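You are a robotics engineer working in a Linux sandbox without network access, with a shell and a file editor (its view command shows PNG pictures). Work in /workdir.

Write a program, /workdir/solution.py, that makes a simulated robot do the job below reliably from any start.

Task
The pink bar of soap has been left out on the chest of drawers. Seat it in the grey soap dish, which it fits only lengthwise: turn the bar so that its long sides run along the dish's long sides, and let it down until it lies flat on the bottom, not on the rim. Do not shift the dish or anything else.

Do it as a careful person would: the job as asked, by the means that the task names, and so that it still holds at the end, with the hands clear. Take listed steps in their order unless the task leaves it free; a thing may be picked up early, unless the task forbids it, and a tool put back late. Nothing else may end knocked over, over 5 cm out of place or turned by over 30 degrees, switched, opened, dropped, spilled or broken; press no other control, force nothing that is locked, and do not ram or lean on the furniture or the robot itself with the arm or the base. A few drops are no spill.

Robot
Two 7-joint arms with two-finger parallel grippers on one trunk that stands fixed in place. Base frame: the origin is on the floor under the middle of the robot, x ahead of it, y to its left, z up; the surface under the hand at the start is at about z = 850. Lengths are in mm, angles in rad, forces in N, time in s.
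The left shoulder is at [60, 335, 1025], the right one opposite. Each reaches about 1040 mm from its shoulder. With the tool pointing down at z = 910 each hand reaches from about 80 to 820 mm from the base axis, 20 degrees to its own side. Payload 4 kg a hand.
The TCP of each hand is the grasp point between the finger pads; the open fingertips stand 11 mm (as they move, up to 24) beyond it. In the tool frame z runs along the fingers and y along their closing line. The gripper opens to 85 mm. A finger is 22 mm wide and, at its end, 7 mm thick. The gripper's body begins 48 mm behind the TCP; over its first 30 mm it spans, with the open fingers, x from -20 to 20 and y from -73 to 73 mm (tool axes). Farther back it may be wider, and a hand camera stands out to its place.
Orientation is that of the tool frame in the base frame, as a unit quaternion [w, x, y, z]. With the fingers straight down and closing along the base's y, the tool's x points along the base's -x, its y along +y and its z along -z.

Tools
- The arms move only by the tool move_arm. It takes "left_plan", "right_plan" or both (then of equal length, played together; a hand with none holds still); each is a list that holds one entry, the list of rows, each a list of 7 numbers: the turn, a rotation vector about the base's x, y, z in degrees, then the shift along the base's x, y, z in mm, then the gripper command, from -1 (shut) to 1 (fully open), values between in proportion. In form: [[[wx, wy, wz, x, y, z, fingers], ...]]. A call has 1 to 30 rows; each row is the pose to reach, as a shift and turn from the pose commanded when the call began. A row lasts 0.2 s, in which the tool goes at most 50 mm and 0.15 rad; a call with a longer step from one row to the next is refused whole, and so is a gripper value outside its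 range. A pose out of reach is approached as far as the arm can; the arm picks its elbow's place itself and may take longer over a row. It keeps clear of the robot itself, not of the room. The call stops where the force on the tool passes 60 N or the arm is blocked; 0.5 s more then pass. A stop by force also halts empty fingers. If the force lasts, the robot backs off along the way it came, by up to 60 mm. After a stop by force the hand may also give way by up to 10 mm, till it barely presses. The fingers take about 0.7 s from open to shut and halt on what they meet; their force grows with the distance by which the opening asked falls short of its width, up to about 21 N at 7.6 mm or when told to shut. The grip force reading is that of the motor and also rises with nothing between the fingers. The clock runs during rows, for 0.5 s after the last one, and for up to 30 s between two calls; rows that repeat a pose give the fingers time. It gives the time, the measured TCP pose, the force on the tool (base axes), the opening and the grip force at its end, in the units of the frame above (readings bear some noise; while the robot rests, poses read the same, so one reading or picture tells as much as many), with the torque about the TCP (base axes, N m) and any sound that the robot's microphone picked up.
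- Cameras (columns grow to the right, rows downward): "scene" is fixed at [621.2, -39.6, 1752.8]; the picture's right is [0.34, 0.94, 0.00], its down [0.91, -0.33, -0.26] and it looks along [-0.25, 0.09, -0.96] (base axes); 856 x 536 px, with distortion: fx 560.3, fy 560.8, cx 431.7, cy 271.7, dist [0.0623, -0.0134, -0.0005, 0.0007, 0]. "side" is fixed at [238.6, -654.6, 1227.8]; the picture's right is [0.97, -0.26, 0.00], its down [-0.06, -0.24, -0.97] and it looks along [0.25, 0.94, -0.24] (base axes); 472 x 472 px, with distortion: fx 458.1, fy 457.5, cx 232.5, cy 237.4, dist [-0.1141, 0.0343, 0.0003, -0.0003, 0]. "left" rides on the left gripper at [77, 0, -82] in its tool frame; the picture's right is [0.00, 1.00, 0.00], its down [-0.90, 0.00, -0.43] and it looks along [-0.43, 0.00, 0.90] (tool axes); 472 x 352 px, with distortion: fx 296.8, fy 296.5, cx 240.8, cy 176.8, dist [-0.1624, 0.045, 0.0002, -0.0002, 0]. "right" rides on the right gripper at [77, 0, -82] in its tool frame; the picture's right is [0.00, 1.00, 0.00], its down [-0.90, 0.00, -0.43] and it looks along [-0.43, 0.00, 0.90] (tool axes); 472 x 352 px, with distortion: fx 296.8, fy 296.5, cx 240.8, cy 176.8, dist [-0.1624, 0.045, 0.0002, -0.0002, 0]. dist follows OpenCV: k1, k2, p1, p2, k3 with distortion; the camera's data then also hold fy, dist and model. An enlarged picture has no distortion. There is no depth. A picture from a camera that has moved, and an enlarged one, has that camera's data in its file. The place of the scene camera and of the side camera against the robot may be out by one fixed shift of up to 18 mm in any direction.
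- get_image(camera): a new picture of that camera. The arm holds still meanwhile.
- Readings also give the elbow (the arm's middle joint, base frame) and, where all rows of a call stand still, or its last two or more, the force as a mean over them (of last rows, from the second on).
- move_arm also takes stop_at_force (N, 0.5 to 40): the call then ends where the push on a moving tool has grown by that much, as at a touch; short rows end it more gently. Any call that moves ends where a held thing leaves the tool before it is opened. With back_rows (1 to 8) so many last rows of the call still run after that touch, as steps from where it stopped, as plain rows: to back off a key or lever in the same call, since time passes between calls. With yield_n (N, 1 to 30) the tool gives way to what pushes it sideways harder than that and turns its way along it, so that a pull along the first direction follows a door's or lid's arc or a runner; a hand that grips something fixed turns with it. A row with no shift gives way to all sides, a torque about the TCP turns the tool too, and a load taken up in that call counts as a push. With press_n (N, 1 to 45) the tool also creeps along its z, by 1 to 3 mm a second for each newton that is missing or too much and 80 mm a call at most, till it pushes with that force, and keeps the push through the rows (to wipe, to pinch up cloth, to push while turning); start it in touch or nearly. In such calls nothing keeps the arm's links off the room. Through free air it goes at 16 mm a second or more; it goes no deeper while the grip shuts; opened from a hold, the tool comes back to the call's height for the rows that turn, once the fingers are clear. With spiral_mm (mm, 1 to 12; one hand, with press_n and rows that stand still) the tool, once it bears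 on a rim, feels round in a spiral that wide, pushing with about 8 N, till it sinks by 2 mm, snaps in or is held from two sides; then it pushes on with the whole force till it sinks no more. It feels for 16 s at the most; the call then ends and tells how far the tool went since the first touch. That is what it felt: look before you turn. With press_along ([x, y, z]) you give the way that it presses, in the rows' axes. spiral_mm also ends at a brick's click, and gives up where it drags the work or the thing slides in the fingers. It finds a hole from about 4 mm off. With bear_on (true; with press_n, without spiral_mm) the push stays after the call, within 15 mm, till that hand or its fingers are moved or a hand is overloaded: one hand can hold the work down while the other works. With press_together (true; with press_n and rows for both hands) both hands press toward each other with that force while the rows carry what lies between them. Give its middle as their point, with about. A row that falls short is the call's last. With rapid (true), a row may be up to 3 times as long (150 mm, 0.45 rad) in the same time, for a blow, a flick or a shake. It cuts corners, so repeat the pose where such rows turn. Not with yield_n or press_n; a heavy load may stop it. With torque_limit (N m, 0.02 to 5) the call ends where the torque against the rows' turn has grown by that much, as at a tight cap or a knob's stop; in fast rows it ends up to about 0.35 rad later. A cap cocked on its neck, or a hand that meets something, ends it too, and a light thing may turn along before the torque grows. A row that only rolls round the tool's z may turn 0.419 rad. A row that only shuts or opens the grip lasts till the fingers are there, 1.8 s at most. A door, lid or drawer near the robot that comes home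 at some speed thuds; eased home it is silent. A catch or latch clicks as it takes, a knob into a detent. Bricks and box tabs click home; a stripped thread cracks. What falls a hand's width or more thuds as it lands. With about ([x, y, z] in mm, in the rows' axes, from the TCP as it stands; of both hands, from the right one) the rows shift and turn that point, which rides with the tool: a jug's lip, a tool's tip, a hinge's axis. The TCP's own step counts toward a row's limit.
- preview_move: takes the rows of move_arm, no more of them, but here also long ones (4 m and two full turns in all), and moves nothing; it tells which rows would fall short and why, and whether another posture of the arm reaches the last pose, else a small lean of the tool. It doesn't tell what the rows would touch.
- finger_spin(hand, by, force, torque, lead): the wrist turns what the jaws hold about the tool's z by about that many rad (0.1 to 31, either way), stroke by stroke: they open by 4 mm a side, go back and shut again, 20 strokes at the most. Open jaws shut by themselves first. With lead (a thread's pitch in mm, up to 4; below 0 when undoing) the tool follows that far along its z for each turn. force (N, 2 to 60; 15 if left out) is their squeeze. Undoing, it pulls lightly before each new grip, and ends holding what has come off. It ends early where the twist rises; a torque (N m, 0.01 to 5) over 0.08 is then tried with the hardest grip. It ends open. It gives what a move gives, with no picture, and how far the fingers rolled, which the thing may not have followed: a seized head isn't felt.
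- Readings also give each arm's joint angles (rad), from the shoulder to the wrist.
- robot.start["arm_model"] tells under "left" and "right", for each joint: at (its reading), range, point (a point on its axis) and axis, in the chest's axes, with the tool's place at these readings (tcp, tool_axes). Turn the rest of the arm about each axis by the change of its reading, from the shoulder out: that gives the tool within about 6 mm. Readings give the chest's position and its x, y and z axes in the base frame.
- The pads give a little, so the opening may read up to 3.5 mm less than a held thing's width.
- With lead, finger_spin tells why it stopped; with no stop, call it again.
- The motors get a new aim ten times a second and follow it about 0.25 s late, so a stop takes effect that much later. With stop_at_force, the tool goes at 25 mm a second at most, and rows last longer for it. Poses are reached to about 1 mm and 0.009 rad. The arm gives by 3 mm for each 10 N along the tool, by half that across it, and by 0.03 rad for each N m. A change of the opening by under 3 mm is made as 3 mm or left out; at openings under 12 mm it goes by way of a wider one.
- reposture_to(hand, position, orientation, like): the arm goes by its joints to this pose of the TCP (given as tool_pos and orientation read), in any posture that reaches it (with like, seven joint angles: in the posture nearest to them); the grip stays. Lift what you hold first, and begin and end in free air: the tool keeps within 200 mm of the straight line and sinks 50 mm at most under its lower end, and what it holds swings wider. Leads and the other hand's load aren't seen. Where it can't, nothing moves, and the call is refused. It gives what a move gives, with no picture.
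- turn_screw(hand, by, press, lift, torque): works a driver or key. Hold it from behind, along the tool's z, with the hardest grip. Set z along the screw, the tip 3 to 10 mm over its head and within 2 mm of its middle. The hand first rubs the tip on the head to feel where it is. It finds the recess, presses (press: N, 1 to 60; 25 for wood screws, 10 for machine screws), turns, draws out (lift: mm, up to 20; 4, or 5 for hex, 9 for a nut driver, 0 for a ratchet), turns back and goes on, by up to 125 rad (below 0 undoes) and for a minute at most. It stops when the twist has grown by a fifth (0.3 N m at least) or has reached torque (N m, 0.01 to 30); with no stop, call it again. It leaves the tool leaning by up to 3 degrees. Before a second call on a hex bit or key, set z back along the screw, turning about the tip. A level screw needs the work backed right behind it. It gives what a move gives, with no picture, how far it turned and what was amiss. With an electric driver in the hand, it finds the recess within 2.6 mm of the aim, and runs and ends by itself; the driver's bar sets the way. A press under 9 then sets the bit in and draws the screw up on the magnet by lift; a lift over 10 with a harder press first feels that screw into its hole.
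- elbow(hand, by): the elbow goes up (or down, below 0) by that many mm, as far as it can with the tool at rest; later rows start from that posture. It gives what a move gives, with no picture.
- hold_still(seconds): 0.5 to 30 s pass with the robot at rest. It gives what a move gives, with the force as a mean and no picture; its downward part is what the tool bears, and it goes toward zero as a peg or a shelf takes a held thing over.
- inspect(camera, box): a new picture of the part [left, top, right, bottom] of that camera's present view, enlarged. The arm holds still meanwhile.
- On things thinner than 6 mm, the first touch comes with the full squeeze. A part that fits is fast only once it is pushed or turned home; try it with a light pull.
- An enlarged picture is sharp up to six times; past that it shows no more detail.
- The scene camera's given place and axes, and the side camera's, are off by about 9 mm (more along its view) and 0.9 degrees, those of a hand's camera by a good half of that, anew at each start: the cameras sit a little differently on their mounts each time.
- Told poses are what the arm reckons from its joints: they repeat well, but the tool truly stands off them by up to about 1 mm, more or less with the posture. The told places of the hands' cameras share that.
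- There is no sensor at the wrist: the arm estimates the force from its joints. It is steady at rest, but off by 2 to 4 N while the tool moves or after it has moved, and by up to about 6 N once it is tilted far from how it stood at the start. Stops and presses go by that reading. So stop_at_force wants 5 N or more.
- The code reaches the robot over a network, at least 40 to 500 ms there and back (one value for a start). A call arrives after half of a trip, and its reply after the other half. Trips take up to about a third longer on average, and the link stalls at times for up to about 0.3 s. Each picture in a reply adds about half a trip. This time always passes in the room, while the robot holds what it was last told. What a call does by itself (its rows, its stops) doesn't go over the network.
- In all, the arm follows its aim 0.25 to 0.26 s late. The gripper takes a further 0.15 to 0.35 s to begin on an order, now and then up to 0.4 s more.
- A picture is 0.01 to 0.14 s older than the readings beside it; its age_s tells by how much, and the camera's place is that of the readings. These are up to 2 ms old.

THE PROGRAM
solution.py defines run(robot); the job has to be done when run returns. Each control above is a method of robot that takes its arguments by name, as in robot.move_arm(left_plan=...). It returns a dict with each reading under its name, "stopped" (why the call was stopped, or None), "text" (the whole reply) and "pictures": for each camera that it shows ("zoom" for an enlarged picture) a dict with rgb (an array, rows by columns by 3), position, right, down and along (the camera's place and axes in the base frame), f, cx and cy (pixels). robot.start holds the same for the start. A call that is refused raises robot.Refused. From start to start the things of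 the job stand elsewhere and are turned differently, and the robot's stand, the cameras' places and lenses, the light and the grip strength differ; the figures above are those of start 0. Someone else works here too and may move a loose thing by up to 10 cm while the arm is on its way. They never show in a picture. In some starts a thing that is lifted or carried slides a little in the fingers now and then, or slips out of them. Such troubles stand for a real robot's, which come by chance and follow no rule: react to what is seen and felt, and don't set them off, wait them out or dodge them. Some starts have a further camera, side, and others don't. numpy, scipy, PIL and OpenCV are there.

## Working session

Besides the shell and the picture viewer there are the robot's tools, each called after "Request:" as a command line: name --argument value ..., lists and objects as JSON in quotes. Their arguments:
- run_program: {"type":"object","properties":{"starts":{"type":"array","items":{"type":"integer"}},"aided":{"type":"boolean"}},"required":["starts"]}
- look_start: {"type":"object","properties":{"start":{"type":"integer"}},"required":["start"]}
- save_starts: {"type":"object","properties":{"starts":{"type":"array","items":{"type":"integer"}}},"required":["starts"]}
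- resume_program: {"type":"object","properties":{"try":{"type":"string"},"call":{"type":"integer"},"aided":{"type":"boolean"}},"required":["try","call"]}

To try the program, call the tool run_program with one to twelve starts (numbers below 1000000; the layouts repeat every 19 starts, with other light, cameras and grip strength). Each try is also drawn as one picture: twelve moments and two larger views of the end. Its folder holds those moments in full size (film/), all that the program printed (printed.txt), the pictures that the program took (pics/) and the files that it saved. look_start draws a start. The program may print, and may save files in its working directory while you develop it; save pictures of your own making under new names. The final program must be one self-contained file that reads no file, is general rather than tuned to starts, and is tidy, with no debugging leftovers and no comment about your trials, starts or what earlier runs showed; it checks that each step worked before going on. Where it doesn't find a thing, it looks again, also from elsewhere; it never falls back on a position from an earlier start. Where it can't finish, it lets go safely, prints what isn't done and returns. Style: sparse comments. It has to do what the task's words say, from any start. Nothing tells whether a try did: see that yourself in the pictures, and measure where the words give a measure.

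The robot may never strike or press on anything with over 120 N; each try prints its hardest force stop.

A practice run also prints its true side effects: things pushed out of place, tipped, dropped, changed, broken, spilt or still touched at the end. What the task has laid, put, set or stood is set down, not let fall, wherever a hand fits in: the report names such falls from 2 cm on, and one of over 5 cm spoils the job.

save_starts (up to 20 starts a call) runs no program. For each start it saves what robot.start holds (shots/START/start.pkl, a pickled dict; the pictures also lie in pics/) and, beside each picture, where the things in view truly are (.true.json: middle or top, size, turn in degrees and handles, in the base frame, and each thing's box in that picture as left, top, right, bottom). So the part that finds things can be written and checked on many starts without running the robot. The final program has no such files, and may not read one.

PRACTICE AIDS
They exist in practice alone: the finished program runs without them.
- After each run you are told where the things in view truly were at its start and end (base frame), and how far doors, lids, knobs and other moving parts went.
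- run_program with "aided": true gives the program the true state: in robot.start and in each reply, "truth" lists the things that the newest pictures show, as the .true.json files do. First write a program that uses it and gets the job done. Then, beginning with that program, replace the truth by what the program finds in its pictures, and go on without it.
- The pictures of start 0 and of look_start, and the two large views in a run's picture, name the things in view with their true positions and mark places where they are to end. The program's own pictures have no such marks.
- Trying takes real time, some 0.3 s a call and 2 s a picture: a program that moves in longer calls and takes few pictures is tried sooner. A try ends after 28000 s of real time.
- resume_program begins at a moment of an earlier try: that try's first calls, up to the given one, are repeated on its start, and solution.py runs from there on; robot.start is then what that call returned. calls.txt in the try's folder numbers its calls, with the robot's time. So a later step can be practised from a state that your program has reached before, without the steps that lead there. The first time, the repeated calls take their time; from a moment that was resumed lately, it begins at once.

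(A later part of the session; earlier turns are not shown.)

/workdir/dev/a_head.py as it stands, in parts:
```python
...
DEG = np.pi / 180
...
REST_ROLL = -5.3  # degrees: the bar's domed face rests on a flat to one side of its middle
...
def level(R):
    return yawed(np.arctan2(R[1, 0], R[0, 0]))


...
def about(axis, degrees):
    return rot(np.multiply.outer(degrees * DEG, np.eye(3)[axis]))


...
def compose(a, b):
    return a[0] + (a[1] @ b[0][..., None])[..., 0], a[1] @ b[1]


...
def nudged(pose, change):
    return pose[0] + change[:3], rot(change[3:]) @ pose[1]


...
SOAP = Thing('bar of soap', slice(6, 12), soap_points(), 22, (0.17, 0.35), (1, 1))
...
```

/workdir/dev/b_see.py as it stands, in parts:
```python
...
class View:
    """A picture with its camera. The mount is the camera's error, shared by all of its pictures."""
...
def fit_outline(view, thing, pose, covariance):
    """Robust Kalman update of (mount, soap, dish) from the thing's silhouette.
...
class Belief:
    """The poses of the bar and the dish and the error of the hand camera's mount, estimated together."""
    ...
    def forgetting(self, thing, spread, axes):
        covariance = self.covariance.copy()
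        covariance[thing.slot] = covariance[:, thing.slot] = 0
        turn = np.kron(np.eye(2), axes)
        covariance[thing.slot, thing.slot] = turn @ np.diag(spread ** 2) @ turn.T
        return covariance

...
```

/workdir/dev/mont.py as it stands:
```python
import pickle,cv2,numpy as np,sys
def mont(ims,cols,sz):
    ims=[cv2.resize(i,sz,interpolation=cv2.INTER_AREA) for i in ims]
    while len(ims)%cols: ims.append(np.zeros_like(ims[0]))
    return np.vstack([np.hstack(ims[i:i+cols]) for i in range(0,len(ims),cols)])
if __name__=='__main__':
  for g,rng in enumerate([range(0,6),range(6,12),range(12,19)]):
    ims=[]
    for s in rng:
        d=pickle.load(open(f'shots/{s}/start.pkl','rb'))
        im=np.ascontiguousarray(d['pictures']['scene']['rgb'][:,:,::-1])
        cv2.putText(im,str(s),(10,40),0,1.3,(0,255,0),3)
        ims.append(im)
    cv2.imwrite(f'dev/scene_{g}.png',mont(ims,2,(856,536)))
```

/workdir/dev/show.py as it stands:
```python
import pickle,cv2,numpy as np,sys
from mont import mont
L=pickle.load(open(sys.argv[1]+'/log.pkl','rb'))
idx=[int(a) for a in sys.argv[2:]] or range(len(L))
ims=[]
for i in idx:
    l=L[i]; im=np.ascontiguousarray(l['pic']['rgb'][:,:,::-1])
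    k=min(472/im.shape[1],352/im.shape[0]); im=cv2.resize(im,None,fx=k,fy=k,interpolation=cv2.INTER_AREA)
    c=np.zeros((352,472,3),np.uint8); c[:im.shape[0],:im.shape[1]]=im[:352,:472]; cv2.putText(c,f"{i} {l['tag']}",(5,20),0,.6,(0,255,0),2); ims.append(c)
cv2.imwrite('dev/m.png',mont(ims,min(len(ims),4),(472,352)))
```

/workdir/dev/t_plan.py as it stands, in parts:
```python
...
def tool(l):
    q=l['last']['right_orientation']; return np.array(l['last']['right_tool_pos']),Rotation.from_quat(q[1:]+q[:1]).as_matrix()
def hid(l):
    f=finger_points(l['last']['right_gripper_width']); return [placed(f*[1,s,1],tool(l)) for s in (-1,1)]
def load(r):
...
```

```bash
cd /workdir; python3 - <<'E'
import pickle
L=pickle.load(open('runs/025_start52/log.pkl','rb'))
print([t for t in L[14]['truth'] if 'soap' in t['name']])
print([(i,l['tag']) for i,l in enumerate(L[:32])])
E
grep "err\|^  [a-z]\|no fit" runs/025_start54/full.txt | cut -c1-120 | sed -n 9,26p; grep -v "^    #" runs/025_start50/full.txt | cut -c1-150 | sed -n 20,36p; grep "^    #" runs/025_start50/full.txt | tail -5; python3 dev/show.py runs/025_start52 14 15 17 18 20 21 23 24 25
```

```text
[{'name': 'bar of soap', 'centre': [549.0, 39.0, 865.0], 'size': [87.0, 57.0, 30.0], 'yaw': 12.0, 'tilt': 11, 'foot_top_z': [845.0, 885.0]}, {'name': 'soap dish', 'centre': [580.0, -28.0, 862.0], 'size': [125.0, 90.0, 24.0], 'yaw': -167.0, 'tilt': 0, 'foot_top_z': [850.0, 874.0]}]
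[(0, 'scene4'), (1, 'right7'), (2, 'rightz8'), (3, 'rightz9'), (4, 'right12'), (5, 'rightz13'), (6, 'rightz14'), (7, 'right17'), (8, 'rightz18'), (9, 'right22'), (10, 'rightz23'), (11, 'right26'), (12, 'scene33'), (13, 'right37'), (14, 'rightz38'), (15, 'rightz39'), (16, 'right42'), (17, 'rightz43'), (18, 'rightz44'), (19, 'right47'), (20, 'rightz48'), (21, 'rightz49'), (22, 'right53'), (23, 'rightz54'), (24, 'right57'), (25, 'scene61'), (26, 'right65'), (27, 'rightz66'), (28, 'rightz67'), (29, 'right70'), (30, 'rightz71'), (31, 'rightz72')]
    right27 soap err [ 0.4 -0.5 -0.3] 0.0 roll -4.7 pitch -0.3 /0 z 865
  pick t33 w 53.9 [369  29 903] y114 t1 [648 -30 862] y177 t0
    right32 soap err [-0.  -0.1 -1.2] 0.2 roll -5.5 pitch 1.0 /2 z 903
    right32 dish err [ 0.6  0.3 -0.7] 0.4 roll -0.0 pitch -0.2 /0 z 862
  seat t46 w 59.2 [647 -27 874] y177 t0 [648 -30 862] y177 t0
    rightz39 soap err [ 1.2 -0.6  3.2] 0.4 roll -13.8 pitch 0.1 /0 z 874
    rightz45 soap err [-0.1 -0.9  2.3] 0.3 roll -13.2 pitch 0.8 /0 z 874
    rightz46 dish err [-0.1  0.  -0.7] 0.4 roll -0.0 pitch -0.1 /0 z 862
    rightz50 soap err [-0.  -0.9  1.7] 0.3 roll -12.9 pitch 0.8 /0 z 874
    rightz51 dish err [-0.6 -0.  -0.7] 0.4 roll -0.1 pitch -0.1 /0 z 862
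    rightz55 soap err [ 0.1 -0.8  1.2] 0.4 roll -13.0 pitch 0.7 /0 z 874
    rightz56 dish err [-0.4  0.2 -0.5] 0.4 roll -0.0 pitch -0.1 /0 z 862
    rightz61 soap err [ 0.5 -1.   1.2] 0.5 roll -11.6 pitch 0.6 /0 z 874
    right64 soap err [ 0.6 -1.1  1. ] 0.6 roll -10.9 pitch 0.6 /0 z 874
  pick t78 w 53.7 [647 -28 902] y177 t1 [648 -30 862] y177 t0
    right69 soap err [-0.9 -0.2 -3.9] 0.2 roll -2.6 pitch 3.3 /7 z 902
    right69 dish err [ 0.1  0.3 -0.9] 0.4 roll -0.1 pitch -0.1 /0 z 862
  seat t88 w 58.7 [650 -31 874] y177 t0 [648 -30 862] y177 t0
      mv 28 27.8 [423.2, 96.1, 878.7] [1.2, 1.7, 0.7] 53.2  q7 -0.07/-0.29
      mv 29 29.9 [422.9, 96.1, 916.3] [1.1, 1.0, -1.7] 53.2  q7 -0.10/-0.30
  pick t30 w 53.2 [424  98 901] y-150 t1 [582  16 862] y144 t0
      mv 31 35.4 [581.0, 18.4, 917.4] [0.0, 0.8, -0.3] 53.2  q7 -0.97/-1.33
    right32 soap err [ 0.1  1.4 -3.9] -0.2 roll -5.1 pitch 5.0 /1 z 902
    right32 dish err [0.1 0.3 0.1] 0.1 roll -0.0 pitch 0.1 /0 z 862
      mv 33 37.6 [578.9, 16.3, 916.0] [-0.6, 1.2, -2.5] 53.2  q7 -1.01/-1.42
      mv 34 39.2 [578.4, 15.9, 892.1] [1.4, 1.3, 0.5] 53.2  q7 -1.00/-1.43
      mv 35 40.4 [578.0, 15.7, 891.3] [0.8, 1.5, 0.2] 59.7  q7 -1.00/-1.44
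      mv 36 42.1 [575.0, 17.3, 905.9] [0.1, 0.1, 0.3] 59.7  q7 -1.01/-1.43
      mv 37 43.3 [568.6, 18.3, 928.5] [0.4, -0.1, -0.3] 59.7  q7 -1.03/-1.43
  seat t43 w 59.7 [581  13 874] y144 t0 [580  14 862] y145 t0
    rightz39 soap err [-0.1 -0.4  1.5] 0.5 roll -4.6 pitch -1.0 /0 z 874
      mv 42 48.3 [540.9, -18.7, 1064.8] [1.1, 0.9, -2.8] 59.7  q7 0.76/0.65
      mv 43 51.9 [514.2, -52.0, 1190.4] [-0.1, 1.6, -0.8] 59.7  q7 2.41/2.44
      mv 44 53.2 [514.4, -51.7, 1189.5] [1.2, 0.8, -1.4] 85.2  q7 2.40/2.44
    rightz46 soap err [-0.3 -0.3  1.4] 0.4 roll -4.9 pitch -0.6 /0 z 874
    # held true [-0.2  0.3 15.5] est [-0.2 -0.  14.1] [424  98 901] y-150 t1 dish [582  16 862] y144 t0
    # held true [-0.3  0.6 15.5] est [-0.2 -0.  14.1] [583  18 902] y144 t1 dish [582  16 862] y144 t0
    # held true [-0.5  0.8 16.3] est [-1.6 -0.2 19.4] [582  15 900] y144 t5 dish [582  16 862] y144 t0
    # held true [-0.1  0.1 15.5] est [-1.6 -0.2 19.4] [582  15 877] y144 t5 dish [582  16 862] y144 t0
```

View /workdir/dev/m.png

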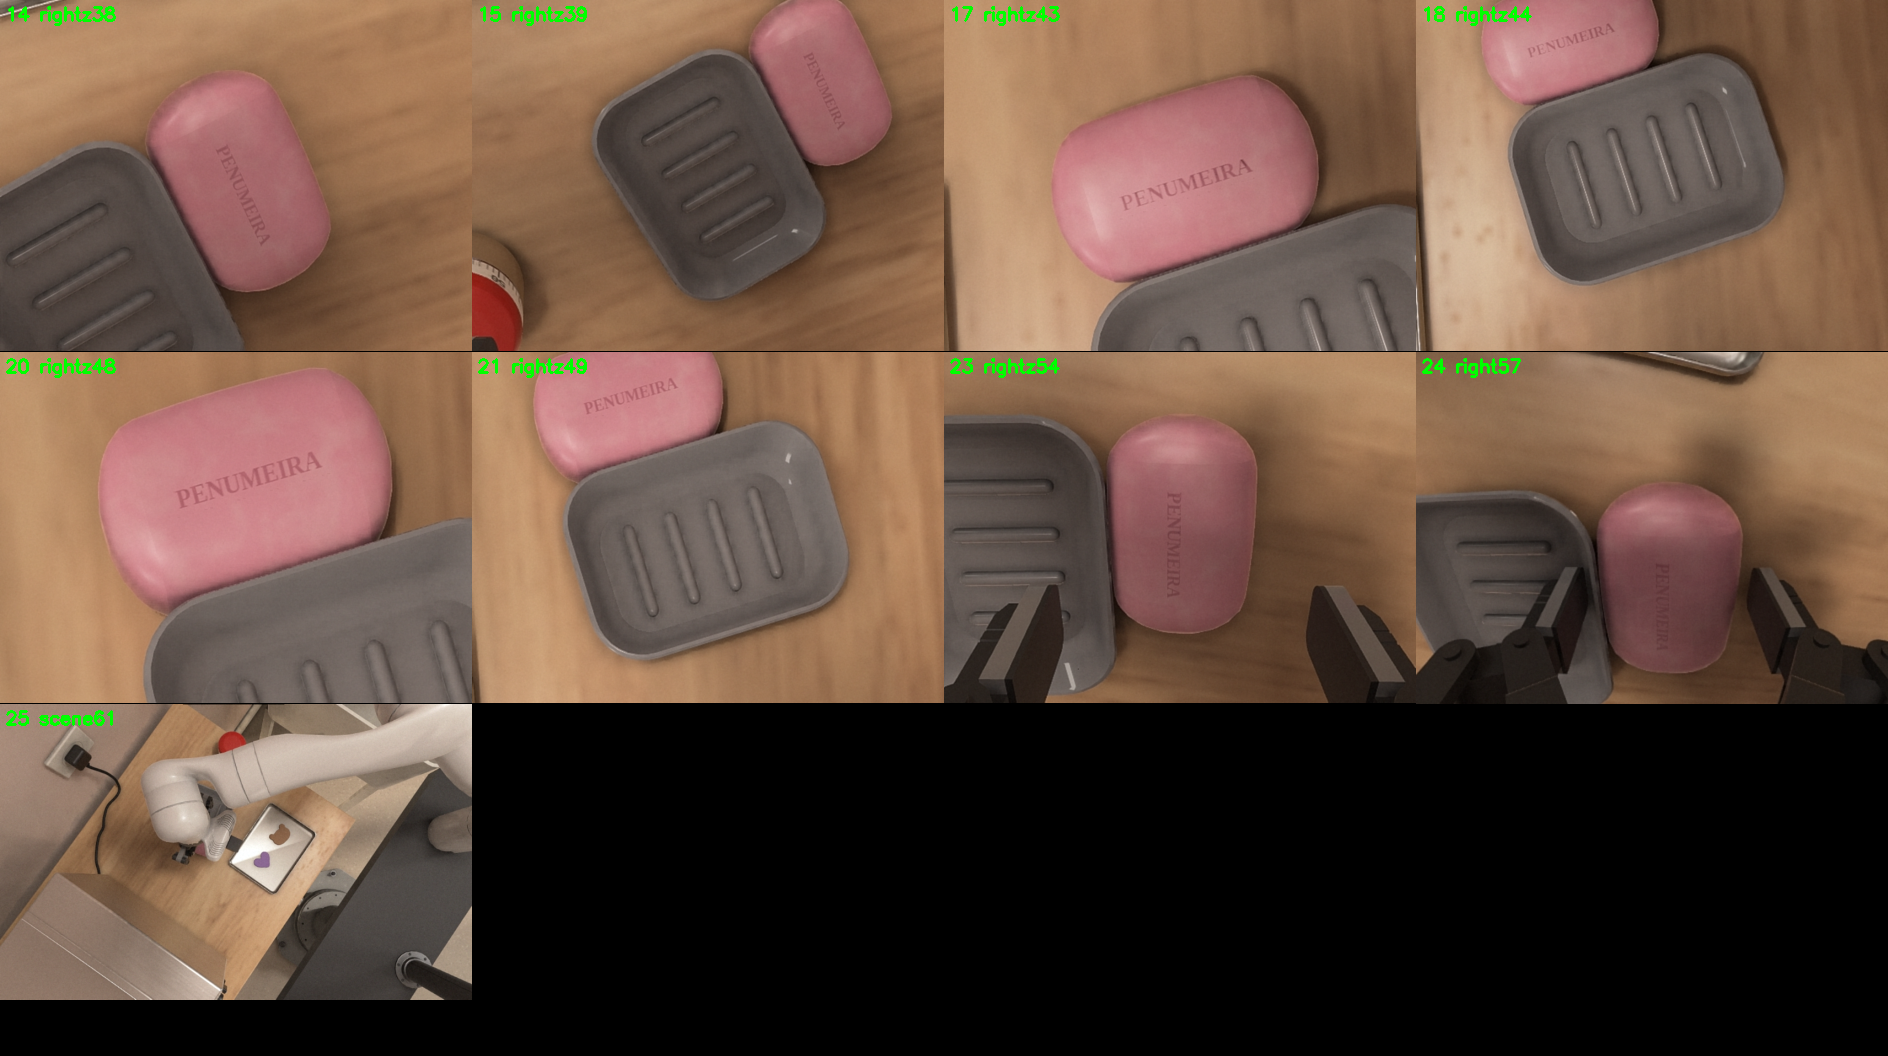

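```bash
cd /workdir/dev; cat > t_load.py <<'E'
import sys
from t_plan import *
import os
def collect():
    C=[]
    for r in sorted(glob.glob('../runs/*/log.pkl')):
        if int(r.split('/')[2][:3])<12: continue
        L=pickle.load(open(r,'rb')); prev=False
        for l in L:
            h=l.get('held') is not None and l['tag'].startswith('right') and not l['tag'].startswith('rightz')
            if h and not prev and l.get('truth'):
                t=[t for t in l['truth'] if t['name']=='bar of soap']
                if t: C.append((r.split('/')[2],l,t[0]))
            prev=h
    return C
if __name__=='__main__':
    C=collect(); pickle.dump(C,open('load.pkl','wb'))
    for n,l,t in C:
        v=View(l['pic'],l['mount'].copy(),hid(l)); exp=compose(tool(l),l['held']); B=Belief(); B.covariance[:6,:6]=np.diag(np.r_[.3,.3,.5,[.1*DEG]*3]**2)
        def tilt(R): return np.arccos((R@about(0,-REST_ROLL))[2,2])/DEG
        out=[f"{n:12s} prior {(exp[0]-t['centre'])@level(exp[1])} t{tilt(exp[1]):.0f}/{t['tilt']}".ljust(48)]
        for sp in (B.GRIPPED,B.SLIPPED):
            ch,cov,vis,fit=fit_outline(v,SOAP,exp,B.forgetting(SOAP,sp,exp[1])); p=nudged(exp,ch[6:12])
            out.append(f"{(p[0]-t['centre'])@level(exp[1])} p{(ch[9:12]@exp[1])[1]/DEG:.0f} t{tilt(p[1]):.0f} {fit/vis:.2f}".ljust(34))
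        print(*out,'%.2f'%vis)
E
python3 t_load.py
```

```text
012_start0   prior [ 0.5 -0.3  0.1] t0/0         [ 0.2 -0.2 -0.9] p0 t1 0.96        [ 0.2 -0.4 -2.2] p2 t2 0.96        0.62
012_start1   prior [-0.7 -0.8 -0.2] t1/0         [ 0.2 -1.   0. ] p-0 t0 0.75       [ 3.1 -0.2 -3.4] p-4 t3 1.00       0.73
012_start2   prior [ 0.5  0.2 -0.3] t0/0         [ 0.3 -0.1 -0.8] p-0 t0 0.79       [-0.9 -0.7 -2.7] p-6 t6 0.92       0.54
012_start3   prior [-0.2  0.5  0.5] t1/1         [-0.4  0.4  0.1] p-0 t0 1.00       [-1.4  0.3 -0.7] p-6 t6 0.98       0.57
012_start3   prior [-0.3  0.1  6.3] t1/3         [-0.2 -0.4  6.1] p0 t1 0.30        [-0.1 -0.5 -2.5] p-2 t2 1.00       0.73
012_start7   prior [-0.5 -0.1  0.6] t1/1         [ 0.4  0.1 -0.3] p-0 t1 0.94       [ 1.4  0.2 -2.4] p-2 t3 0.98       0.73
013_start24  prior [ 1.2 -0.3 -0.1] t10/11       [ 0.4 -0.4 -0.6] p1 t9 0.97        [-0.5  0.  -2.2] p3 t10 0.98       0.71
013_start26  prior [-0.5 -0.1  2.3] t1/3         [-0.6  0.6  1.4] p1 t0 0.69        [ 1.5 -0.3 -3.4] p-5 t5 0.97       0.73
013_start4   prior [ 0.6 -0.8  0.5] t0/0         [ 0.5 -0.6 -0.6] p-0 t1 0.85       [ 0.8 -0.5 -2.6] p-2 t2 0.95       0.73
013_start6   prior [-3.9 -0.2 -0. ] t0/3         [-2.9  0.4 -0.6] p-0 t0 0.83       [-1.8  0.6 -2.3] p3 t4 0.96        0.52
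013_start8   prior [-0.7 -0.1  1.6] t0/8         [-0.8  0.3  1.1] p-0 t0 0.73       [-0.3 -0.3 -1.7] p8 t8 0.92        0.68
013_start9   prior [-0.4  0.3  0.3] t0/3         [-0.   0.8 -0.3] p-0 t1 0.83       [-0.   0.4 -3. ] p5 t5 0.95        0.71
015_start29  prior [ 0.1 -0.3  1.7] t1/1         [-0.1 -0.   0.9] p0 t1 0.73        [ 2.6 -1.4 -2.8] p-3 t3 1.00       0.72
015_start30  prior [-0.5  1.1  1.9] t1/4         [-0.2  0.9  0.8] p-1 t1 0.66       [-0.8 -0.4 -4.7] p7 t8 0.98        0.63
015_start31  prior [-1.7  0.7 -0.7] t1/0         [-0.5  0.7 -1. ] p-1 t1 0.97       [ 0.7  0.5 -3. ] p-3 t4 1.00       0.71
015_start32  prior [ 2.5 -0.1 -0.7] t0/3         [ 1.8 -0.4 -0.6] p1 t1 0.73        [-1.   0.1 -3.4] p3 t4 0.92        0.71
015_start34  prior [ 0.4 -0.4 -0. ] t1/0         [ 0.5 -0.1 -0.9] p0 t1 0.80        [ 1.7 -0.7 -3.6] p6 t5 0.98        0.47
015_start35  prior [ 1.6 -0.2 -0.9] t0/4         [ 1.4 -0.3 -1. ] p-2 t3 0.97       [ 1.8 -0.1 -2.2] p-4 t5 1.00       0.70
015_start36  prior [-0.8 -0.4  0.3] t1/0         [-0.5 -0.2 -0.4] p-0 t1 0.81       [ 0.5 -0.  -2.7] p-3 t3 0.98       0.60
015_start37  prior [ 0.6  0.  -0.2] t0/0         [ 0.8  0.5 -0.6] p-0 t2 0.77       [ 1.6  0.1 -3.4] p-4 t5 0.92       0.70
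016_start40  prior [ 1.6 -0.8  6.8] t11/11       [ 2.3 -0.9  6.4] p-0 t11 0.37      [ 0.3 -0.2 -0.8] p-6 t12 0.90      0.68
016_start42  prior [ 0.   0.4 -0.2] t11/11       [ 0.5  0.4 -0.7] p-0 t10 0.82      [ 0.7  0.3 -3. ] p-5 t12 1.00      0.56
016_start47  prior [ 0.9 -0.3  0.2] t10/10       [ 0.6 -1.  -0.3] p0 t9 0.83        [ 0.2 -1.  -2. ] p3 t9 0.94        0.60
018_start38  prior [-0.8  0.7  6.9] t0/5         [-1.5  1.5  6.3] p0 t1 0.46        [ 0.8  0.2 -0.1] p3 t4 0.96        0.54
022_start42  prior [-0.1 -0.3  0.1] t11/11       [ 0.5 -0.5 -0.5] p-0 t11 1.00      [ 0.7 -0.3 -2.4] p-4 t12 1.00      0.51
022_start43  prior [ 1.3 -0.5 -0.4] t11/18       [ 0.8  0.3 -1.3] p-0 t9 0.87       [ 0.1  0.8 -3.2] p-3 t10 0.93      0.51
022_start47  prior [ 0.9  0.4 -0.2] t11/12       [ 1.  -0.3 -0.7] p0 t11 0.81       [ 0.8 -0.1 -2.5] p3 t11 0.91       0.60
022_start57  prior [-0.6 -0.2 -0.9] t11/11       [-0.2 -0.1 -1.3] p1 t10 0.87       [ 0.1  0.3 -3.1] p5 t11 1.00       0.63
023_start42  prior [0.5 0.6 0.6] t11/12          [ 0.7  0.1 -0.4] p-0 t10 0.91      [ 1.6  0.2 -2.4] p-3 t11 0.98      0.67
023_start47  prior [1.  0.5 0.5] t11/11          [ 0.9 -0.3 -0.2] p-0 t10 0.79      [ 0.4 -0.2 -2.5] p3 t11 0.92       0.59
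023_start49  prior [-0.1 -1.5  1.5] t11/11       [-0.8 -1.8  0.7] p-0 t12 0.75      [-1.8 -1.1 -2.5] p4 t12 0.94       0.58
023_start62  prior [ 0.8 -0.1  0.5] t8/9         [ 0.6 -0.2 -0.7] p1 t7 0.98        [-0.  -0.  -2.2] p2 t8 1.00        0.71
024_start47  prior [ 0.8 -0.4 -0.1] t1/0         [ 0.7 -0.9 -0.6] p1 t1 0.98        [ 0.5 -1.  -2. ] p3 t3 1.00        0.61
024_start48  prior [-0.1  0.4  2.5] t0/4         [-0.5 -0.1  2.2] p0 t0 0.60        [ 2.1  0.  -3.7] p5 t5 0.90        0.43
024_start62  prior [ 1.  -0.   1.5] t8/9         [ 0.9 -0.1  0.3] p0 t7 0.92        [ 0.2  0.1 -1.7] p2 t8 1.00        0.72
025_start48  prior [-0.3 -0.2  0.4] t0/0         [ 0.2 -0.  -0. ] p-0 t1 0.84       [ 2.2  0.3 -2.6] p-3 t3 1.00       0.71
025_start50  prior [ 0.1 -0.5  1.5] t0/1         [-0.1 -0.9  0.4] p1 t1 0.68        [ 0.7 -1.2 -3.9] p-5 t5 0.94       0.70
025_start51  prior [ 0.1 -0.5  0.6] t0/3         [-0.  -0.7 -0.3] p0 t1 0.91        [-1.8 -0.5 -2.4] p2 t3 0.97        0.71
025_start52  prior [-1.5 -1.7 -1. ] t0/8         [-1.   0.1 -1.2] p-1 t3 0.87       [-0.5  0.2 -1.9] p-2 t3 0.95       0.81
025_start53  prior [-0.2 -0.3 -0.2] t0/0         [-0.4  0.4 -0.6] p1 t1 0.84        [-0.3  0.5 -2.4] p5 t6 0.97        0.64
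025_start54  prior [-0.4  0.2 -0.5] t1/2         [-0.1  0.  -1. ] p-1 t1 0.92       [ 0.6  0.2 -3. ] p-3 t3 1.00       0.70
025_start54  prior [-0.7 -0.3  0.2] t1/7         [-0.3 -0.3 -0.7] p0 t3 0.80        [ 0.8  0.2 -3.8] p-3 t4 1.00       0.72
```

```bash
cd /workdir; ls dev runs; cat dev/build.sh; wc -l dev/*.py; cat dev/a_head.py dev/b_see.py
```

```text
dev:
a_head.py
b_see.py
build.sh
c_room.py
cam.py
ch.py
col.py
d_arm.py
e1.py
e2.py
e3.py
e4.py
e_plan.py
f_job.py
learn.py
learn2.py
learn3.py
learn4.py
lib.py
load.pkl
m.png
mont.py
mounts.pkl
mounts2.pkl
p0.py
right.png
safe_v1.py
scene_0.png
scene_1.png
scene_2.png
show.py
sub.py
t_bel.py
t_coarse.py
t_hand.py
t_load.py
t_map.py
t_oven.py
t_oven2.py
t_plan.py
t_wood.py
t_wood2.py
t_wood3.py
t_x.py
tab.py
wood.pkl
x_mirror.py
x_orbit.py
x_prev.py
x_settle.py
x_slide.py
x_text.py
z_dev.py

runs:
002_start0
003_start7
004_start7
005_start7
006_start19
006_start20
006_start21
006_start22
006_start23
006_start24
009_start14
010_start31
010_start33
010_start35
011_start33
012_start0
012_start1
012_start2
012_start3
012_start5
012_start7
013_start24
013_start26
013_start4
013_start6
013_start8
013_start9
014_start10
014_start11
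014_start12
014_start13
014_start14
014_start15
014_start16
014_start17
014_start18
015_start29
015_start30
015_start31
015_start32
015_start34
015_start35
015_start36
015_start37
016_start40
016_start42
016_start47
017_start38
017_start41
017_start43
017_start45
017_start46
018_start38
019_start38
019_start47
020_start38
021_start38
022_start42
022_start43
022_start47
022_start57
023_start42
023_start47
023_start49
023_start62
024_start47
024_start48
024_start62
025_start48
025_start50
025_start51
025_start52
025_start53
025_start54
#!/bin/bash
# build.sh            -> final solution.py ;  build.sh VERBOSE CHEAT [experiment.py] -> with harness
cd /workdir/dev
cat a_head.py b_see.py c_room.py d_arm.py e_plan.py f_job.py > ../solution.py
if [ -n "$1" ]; then cat z_dev.py >> ../solution.py; echo "VERBOSE, CHEAT_OVEN = $1, $2" >> ../solution.py; [ -n "$3" ] && cat $3 >> ../solution.py; fi
python3 -m py_compile ../solution.py
   157 dev/a_head.py
   203 dev/b_see.py
    86 dev/c_room.py
    16 dev/cam.py
    10 dev/ch.py
    27 dev/col.py
   117 dev/d_arm.py
    23 dev/e1.py
    33 dev/e2.py
    39 dev/e3.py
    30 dev/e4.py
   135 dev/e_plan.py
   346 dev/f_job.py
    53 dev/learn.py
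    49 dev/learn2.py
    59 dev/learn3.py
    73 dev/learn4.py
    33 dev/lib.py
    14 dev/mont.py
    74 dev/p0.py
  1028 dev/safe_v1.py
    10 dev/show.py
     4 dev/sub.py
    23 dev/t_bel.py
    13 dev/t_coarse.py
    21 dev/t_hand.py
    25 dev/t_load.py
    16 dev/t_map.py
    27 dev/t_oven.py
    15 dev/t_oven2.py
    28 dev/t_plan.py
    33 dev/t_wood.py
    16 dev/t_wood2.py
     7 dev/t_wood3.py
    28 dev/t_x.py
    13 dev/tab.py
     6 dev/x_mirror.py
    18 dev/x_orbit.py
    10 dev/x_prev.py
    12 dev/x_settle.py
    24 dev/x_slide.py
     2 dev/x_text.py
    68 dev/z_dev.py
  3024 total
"""Seat the pink bar of soap lengthwise in the grey soap dish.

Lengths are in mm and angles in rad, in the robot's base frame. A pose is (place, rotation matrix).
"""
import contextlib
import functools
import itertools

import cv2
import numpy as np
from scipy.ndimage import binary_fill_holes, distance_transform_edt, gaussian_filter1d
from scipy.spatial.transform import Rotation

DEG = np.pi / 180
UP = np.array([0.0, 0.0, 1.0])
DOWN = np.diag([-1.0, 1.0, -1.0])
TOP = 850.0
RIM, RIBS = TOP + 24, TOP + 9
OVEN_TOP = TOP + 255
REST_ROLL = -5.3  # degrees: the bar's domed face rests on a flat to one side of its middle
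CAMERA_PLACE = np.array([77.0, 0.0, -82.0])
CAMERA_AXIS = np.array([-0.43, 0.0, 0.903])


class Setback(Exception):
    """A step did not work out: look again and plan anew."""


# ---------------------------------------------------------------- geometry

def rot(v):
    return Rotation.from_rotvec(v).as_matrix()


def rotvec(R):
    return Rotation.from_matrix(R).as_rotvec()


def yawed(angle):
    return rot(np.multiply.outer(angle, UP))


def unit(v):
    return v / np.maximum(np.linalg.norm(v, axis=-1, keepdims=True), 1e-9)


def swing(a, b):
    """Rotation vector of the shortest turn from direction a to direction b."""
    a, b = unit(a), unit(b)
    return unit(np.cross(a, b)) * np.arccos(np.clip(np.sum(a * b, -1, keepdims=True), -1, 1))


def lean_and_yaw(R):
    lean = swing(UP, R[:, 2])
    flat = rot(-lean) @ R
    return lean, np.arctan2(flat[1, 0], flat[0, 0])


def level(R):
    return yawed(np.arctan2(R[1, 0], R[0, 0]))


def roll_of(R):
    return np.arcsin(R[2, 1]) / DEG


def about(axis, degrees):
    return rot(np.multiply.outer(degrees * DEG, np.eye(3)[axis]))


def wrap(angle, period=2 * np.pi):
    return (angle + period / 2) % period - period / 2


def placed(points, pose):
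    return points @ np.swapaxes(pose[1], -1, -2) + pose[0][..., None, :]


def compose(a, b):
    return a[0] + (a[1] @ b[0][..., None])[..., 0], a[1] @ b[1]


def inverse(pose):
    back = np.swapaxes(pose[1], -1, -2)
    return -(back @ pose[0][..., None])[..., 0], back


def nudged(pose, change):
    return pose[0] + change[:3], rot(change[3:]) @ pose[1]


def box_distance(points, half, radius=0.0):
    """Signed distance from a rounded box about the origin."""
    q = abs(points) - half + radius
    return np.linalg.norm(np.maximum(q, 0), axis=-1) + np.minimum(q.max(-1), 0) - radius


# ---------------------------------------------------------------- shapes

def mirrored(points, axes):
    for axis in axes:
        points = np.vstack([points, points * (1 - 2 * np.eye(3)[axis])])
    return points


def soap_points():
    t = np.linspace(0.03, np.pi / 2 - 0.03, 12)
    r = (np.cos(t) ** 3.05 + np.sin(t) ** 3.05) ** (-1 / 3.05)
    sections = [(0, 28.22, 15.0), (16, 27.83, 15.0), (27, 27.1, 15.0), (32.1, 25.5, 14.8), (36.1, 22.4, 14.0),
                (39.1, 18.5, 12.8), (41.6, 13.4, 11.1), (43.1, 8.6, 8.5), (43.6, 6.2, 7.4)]
    quarter = [np.c_[np.full(len(t), x), b * r * np.cos(t), c * r * np.sin(t)] for x, b, c in sections]
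    return mirrored(np.vstack(quarter), (0, 1, 2))


def dish_points():
    t = np.linspace(0, np.pi / 2, 10)
    levels = [(62.05, 44.5, 25, 11.7), (62.05, 44.5, 25, 10.9), (51.9, 33.7, 29, -12)]
    quarter = [np.c_[a - r + r * np.cos(t), b - r + r * np.sin(t), np.full(len(t), z)] for a, b, r, z in levels]
    return mirrored(np.vstack(quarter), (0, 1))


class Thing:
    """A convex outline with a tint: log(R/G) and log(B/G), less those of the wood."""

    def __init__(self, name, slot, points, corner, tint, contrast):
        self.name, self.slot, self.points, self.corner = name, slot, points, corner
        self.tint, self.contrast = np.array(tint), np.array(contrast, np.float32)
        self.half = points.max(0)


SOAP = Thing('bar of soap', slice(6, 12), soap_points(), 22, (0.17, 0.35), (1, 1))
DISH = Thing('soap dish', slice(12, 18), dish_points(), 25, (-0.18, 0.25), (-1, 1))


def fingertip(width):
    """How far the fingertips stand beyond the TCP at this opening."""
    return np.sqrt(57.5 ** 2 - (width / 2 - 5.5) ** 2) - 33


def finger_points(width):
    """Points round the finger on the tool's +y side, from the pad's tip up to the knuckle."""
    inner, tip = width / 2, fingertip(width)
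    profile = [(8, 0, 0), (8, 7, 0), (11, 0, 3), (11, 7, 3), (7, 13.5, 6), (7.5, 16, 11), (9, 19, 17),
               (11, 0, 38), (11, 23, 25), (14, 32, 44), (19, 14, 48)]
    points = [(x, inner + out, tip - back) for x, out, back in profile] + [(15, 61 + width / 7, -65)]
    return mirrored(np.array(points), (0,))


def hand_spheres(width):
    """The hand as rows of (x, y, z, radius) in the tool frame; radius 0 marks the fingers."""
    fingers = np.pad(mirrored(finger_points(width), (1,)), ((0, 0), (0, 1)))
    wrist = [(0, 0, -z, 41) for z in range(100, 260, 15)] + [(0, 0, -265, 52), (0, 0, -310, 66)]
    plug_box = [(-58, y, z, 6) for y in (-13, 13) for z in (-80, -108)]
    cameras = [(82, 0, -92, 23)] + [(72, y, -145, 20) for y in (-30, 0, 30)]
    return np.vstack([fingers, wrist, plug_box, cameras])


# ---------------------------------------------------------------- seeing

CELL = 2.0
CORNER = np.array([150.0, -500.0])
GRID = np.dstack(np.meshgrid(np.arange(CORNER[0], 1060, CELL), np.arange(CORNER[1], 600, CELL), indexing='ij'))


class View:
    """A picture with its camera. The mount is the camera's error, shared by all of its pictures."""

    def __init__(self, picture, mount, hidden=()):
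        self.mount = mount
        self.axes = np.array([picture['right'], picture['down'], picture['along']], float)
        self.position = np.array(picture['position'], float)
        self.focal = np.array([picture['f'], picture.get('fy', picture['f'])])
        self.centre = np.array([picture['cx'], picture['cy']])
        self.dist = picture.get('dist', np.zeros(5))
        rgb = np.asarray(picture['rgb'], np.float32)
        self.size = np.array(rgb.shape[1::-1])
        self.logs = np.log(rgb + 12)
        smooth = np.log(cv2.GaussianBlur(rgb, (0, 0), 0.8) + 3)
        tint = smooth[..., [0, 2]] - smooth[..., 1:2]
        self.tint = tint - self.wood_tint(tint[::3, ::3], rgb[::3, ::3, 1])
        self.hidden = hidden

    @staticmethod
    def wood_tint(tints, brightness):
        """The wood is the least blue of the large, well-lit surfaces."""
        tints = tints[brightness >= 0.4 * np.median(brightness)]
        wood = np.median(tints[tints[:, 1] <= np.percentile(tints[:, 1], 10)], 0)
        for _ in range(4):
            wood = np.average(tints, 0, np.exp(-np.sum((tints - wood) ** 2, 1) / 0.06 ** 2) + 1e-9)
        return wood

    def eye(self):
        return self.position + self.mount[:3] @ self.axes

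    def project(self, points, change=0.0):
        mount = self.mount + change
        p = (points - self.position - mount[:3] @ self.axes) @ (rot(mount[3:]) @ self.axes).T
        x, y = (p[..., k] / np.maximum(p[..., 2], 1.0) for k in (0, 1))
        k1, k2, p1, p2, k3 = self.dist
        r2 = np.minimum(x * x + y * y, 2.0)
        k = 1 + r2 * (k1 + r2 * (k2 + r2 * k3))
        bent = np.stack([x * k + 2 * p1 * x * y + p2 * r2, y * k + 2 * p2 * x * y + p1 * r2], -1)
        return np.clip(bent * self.focal + self.centre, -1e4, 1e4)

    def scale(self, point):
        return self.focal[0] / max((point - self.eye()) @ self.axes[2], 1.0)

    @staticmethod
    def sample(image, uv):
        return cv2.remap(image, uv.astype(np.float32), None, cv2.INTER_LINEAR, borderMode=cv2.BORDER_REPLICATE)

    def shows(self, uv):
        """Which of these pixels lie in the picture and not behind the fingers or what they hold."""
        mask = np.full(self.size[::-1], 255, np.uint8)
        for points in self.hidden:
            hull = cv2.convexHull(self.project(points).astype(np.int32))
            cv2.fillConvexPoly(mask, hull, 0)
            cv2.polylines(mask, [hull], True, 0, int(5 * self.scale(points[0])) + 1)
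        inside = ((uv > 3) & (uv < self.size - 4)).all(-1)
        u, v = np.moveaxis(np.clip(uv, 0, self.size - 1).astype(int), -1, 0)
        return inside & (mask[v, u] > 0)

    def plan_view(self, image, z):
        """The image laid on the grid at height z, and where it is seen."""
        uv = self.project(np.dstack([GRID, np.full(GRID.shape[:2], z)]))
        return self.sample(image, uv), self.shows(uv)

    def likeness(self, tint, spread=0.15):
        return 1 / (1 + (np.linalg.norm(self.tint - np.float32(tint), axis=-1) / spread) ** 6)


def candidates(view, thing, near=None):
    """The three level poses at which the thing's footprint best matches its tint, with their scores."""
    like = view.likeness(thing.tint, 0.2)
    if thing is DISH:
        like = np.maximum(like, 0.6 * view.likeness(SOAP.tint, 0.2))
    like, seen = view.plan_view(like, TOP + 18)
    signed = ((2 * like - 1) * seen).astype(np.float32)
    span = np.arange(-42, 43) * CELL
    offsets = np.dstack(np.meshgrid(span, span, indexing='ij'))
    yaws = np.arange(0, 180, 10) * DEG
    scores = []
    for yaw in yaws:
        d = box_distance(offsets @ yawed(yaw)[:2, :2], thing.half[:2], thing.corner)
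        inside, ring = (d < -1) & (d > -20), (d > 3) & (d < 13)
        scores.append(cv2.filter2D(signed, -1, inside / inside.sum() - ring / ring.sum()))
    score, turn = np.max(scores, 0), np.argmax(scores, 0)
    if near is not None:
        score[np.linalg.norm(GRID - near[:2], axis=-1) > 140] = 0
    found = []
    while len(found) < 3 and score.max() > 0.45:
        best = np.unravel_index(score.argmax(), score.shape)
        found.append(((np.r_[GRID[best], TOP + round(thing.half[2])], yawed(yaws[turn[best]])), score[best]))
        score[np.linalg.norm(GRID - GRID[best], axis=-1) < 30] = 0
    return found


def outline(view, thing, pose, count=90):
    """Evenly spaced points of the thing's silhouette, in its own frame, and their normals in the picture."""
    uv = view.project(placed(thing.points, pose))
    loop = cv2.convexHull(uv.astype(np.float32), returnPoints=False)[:, 0]
    loop = np.r_[loop, loop[0]]
    sides = np.diff(uv[loop], axis=0)
    length = np.r_[0, np.cumsum(np.linalg.norm(sides, axis=1))]
    at = (np.arange(count) + 0.5) / count * length[-1]
    points = np.stack([np.interp(at, length, column) for column in thing.points[loop].T], 1)
    return points, unit(sides[np.clip(np.searchsorted(length, at) - 1, 0, None)][:, ::-1] * [1, -1])


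def edges(view, thing, uv, normals, span):
    """Along each normal: the sharpest step near to where the thing's tint ends, and whether there is one."""
    t = np.arange(-span - 8, span + 8, 0.5)
    lines = uv[:, None] + normals[:, None] * t[:, None]
    along = (normals[:, ::-1] * [-1, 1])[:, None]
    image = np.dstack([view.tint @ thing.contrast, view.logs])
    profiles = np.mean([view.sample(image, lines + k * along) for k in range(-2, 3)], 0)
    drop = -10 * gaussian_filter1d(profiles[..., 0], 4, axis=1, order=1) * (abs(t) < span + 2) * view.shows(lines)
    slope = gaussian_filter1d(profiles[..., 1:], 1.5, axis=1, order=1)
    sharp = np.linalg.norm(slope - 0.7 * slope.mean(-1, keepdims=True), axis=-1)
    window = np.exp(-0.5 * ((t - t[drop.argmax(1), None] - 0.5) / 2) ** 2)
    peak = np.clip((sharp * window).argmax(1), 1, len(t) - 2)
    before, top, after = (sharp[np.arange(len(uv)), peak + k] for k in (-1, 0, 1))
    fine = np.clip(0.5 * (before - after) / np.minimum(before - 2 * top + after, -1e-6), -1, 1)
    return uv + normals * (t[peak] + 0.5 * fine)[:, None], drop.max(1) > 0.08


def fit_outline(view, thing, pose, covariance):
    """Robust Kalman update of (mount, soap, dish) from the thing's silhouette.

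    Returns the change, the new covariance, and the shares of the outline that are in sight and that fit.
    """
    prior = np.linalg.inv(covariance)
    change = np.zeros(18)
    scale = view.scale(pose[0])
    for span in (12, 8, 5, 3, 2, 1.5):
        points, normals = outline(view, thing, nudged(pose, change[thing.slot]))

        def pixels(x):
            return view.project(placed(points, nudged(pose, x[thing.slot])), x[:6])

        visible = view.shows(pixels(change))
        found, strong = edges(view, thing, pixels(change), normals, span * scale)
        for _ in range(3):
            miss = [np.sum((pixels(change + step) - found) * normals, 1) / scale
                    for step in np.vstack([np.zeros(18), 1e-4 * np.eye(18)])]
            jacobian = (np.array(miss[1:]) - miss[0]) / 1e-4
            weight = visible * strong / (1 + (miss[0] / (0.35 * span)) ** 2) ** 2 / (0.3 * span + 0.1) ** 2
            information = prior + (jacobian * weight) @ jacobian.T
            change = change - np.linalg.solve(information, prior @ change + jacobian @ (weight * miss[0]))
    fitting = visible & strong & (abs(miss[0]) < max(0.9, 0.8 / scale))
    return change, np.linalg.inv(information), visible.mean(), fitting.mean()


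class Belief:
    """The poses of the bar and the dish and the error of the hand camera's mount, estimated together."""

    FLAT = np.array([20, 20, 0.4, 0.4 * DEG, 0.4 * DEG, 20 * DEG])
    RESTING = np.array([20, 20, 0.4, 6 * DEG, 0.4 * DEG, 20 * DEG])
    GRIPPED = np.array([0.7, 0.7, 0.7, 2 * DEG, 1 * DEG, 0.7 * DEG])
    SLIPPED = np.array([8, 0.7, 6, 2 * DEG, 6 * DEG, 1 * DEG])
    ANYHOW = np.array([20, 20, 10, 10 * DEG, 10 * DEG, 20 * DEG])
    DRIFT = np.array([0.5, 0.5, 0.3, 0.1 * DEG, 0.1 * DEG, 0.2 * DEG])

    def __init__(self):
        self.mount = np.zeros(6)
        self.poses = {}
        self.covariance = np.diag(np.r_[2.5, 2.5, 5, [0.4 * DEG] * 3, self.FLAT, self.FLAT] ** 2)

    def forgetting(self, thing, spread, axes):
        covariance = self.covariance.copy()
        covariance[thing.slot] = covariance[:, thing.slot] = 0
        turn = np.kron(np.eye(2), axes)
        covariance[thing.slot, thing.slot] = turn @ np.diag(spread ** 2) @ turn.T
        return covariance

    def accept(self, thing, pose, change, covariance):
        self.poses[thing] = pose
        self.poses = {other: nudged(at, change[other.slot]) for other, at in self.poses.items()}
        self.mount += change[:6]
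        self.covariance = covariance

    def assume(self, thing, pose, spread):
        self.poses[thing], self.covariance = pose, self.forgetting(thing, spread, pose[1])

    def observe(self, view, thing, guess, spread, least=0.55):
        """Fit the thing near the guess. If it is where it was before, join the two sightings."""
        fits = []
        change, covariance, visible, fitting = fit_outline(view, thing, guess, self.forgetting(thing, spread, guess[1]))
        if fitting > max(least, 0.65 * visible):
            fits.append((fitting - 0.1, guess, change, covariance))
        if thing in self.poses and np.linalg.norm(self.poses[thing][0] - guess[0]) < 30:
            prior = self.covariance.copy()
            prior[thing.slot, thing.slot] += np.diag(self.DRIFT ** 2)
            change, covariance, visible, fitting = fit_outline(view, thing, self.poses[thing], prior)
            if fitting > max(least / 2, 0.65 * visible) and change @ np.linalg.solve(prior, change) < 25:
                fits.append((fitting, self.poses[thing], change, covariance))
        if fits:
            self.accept(thing, *max(fits, key=lambda fit: fit[0])[1:])
        return bool(fits)
```

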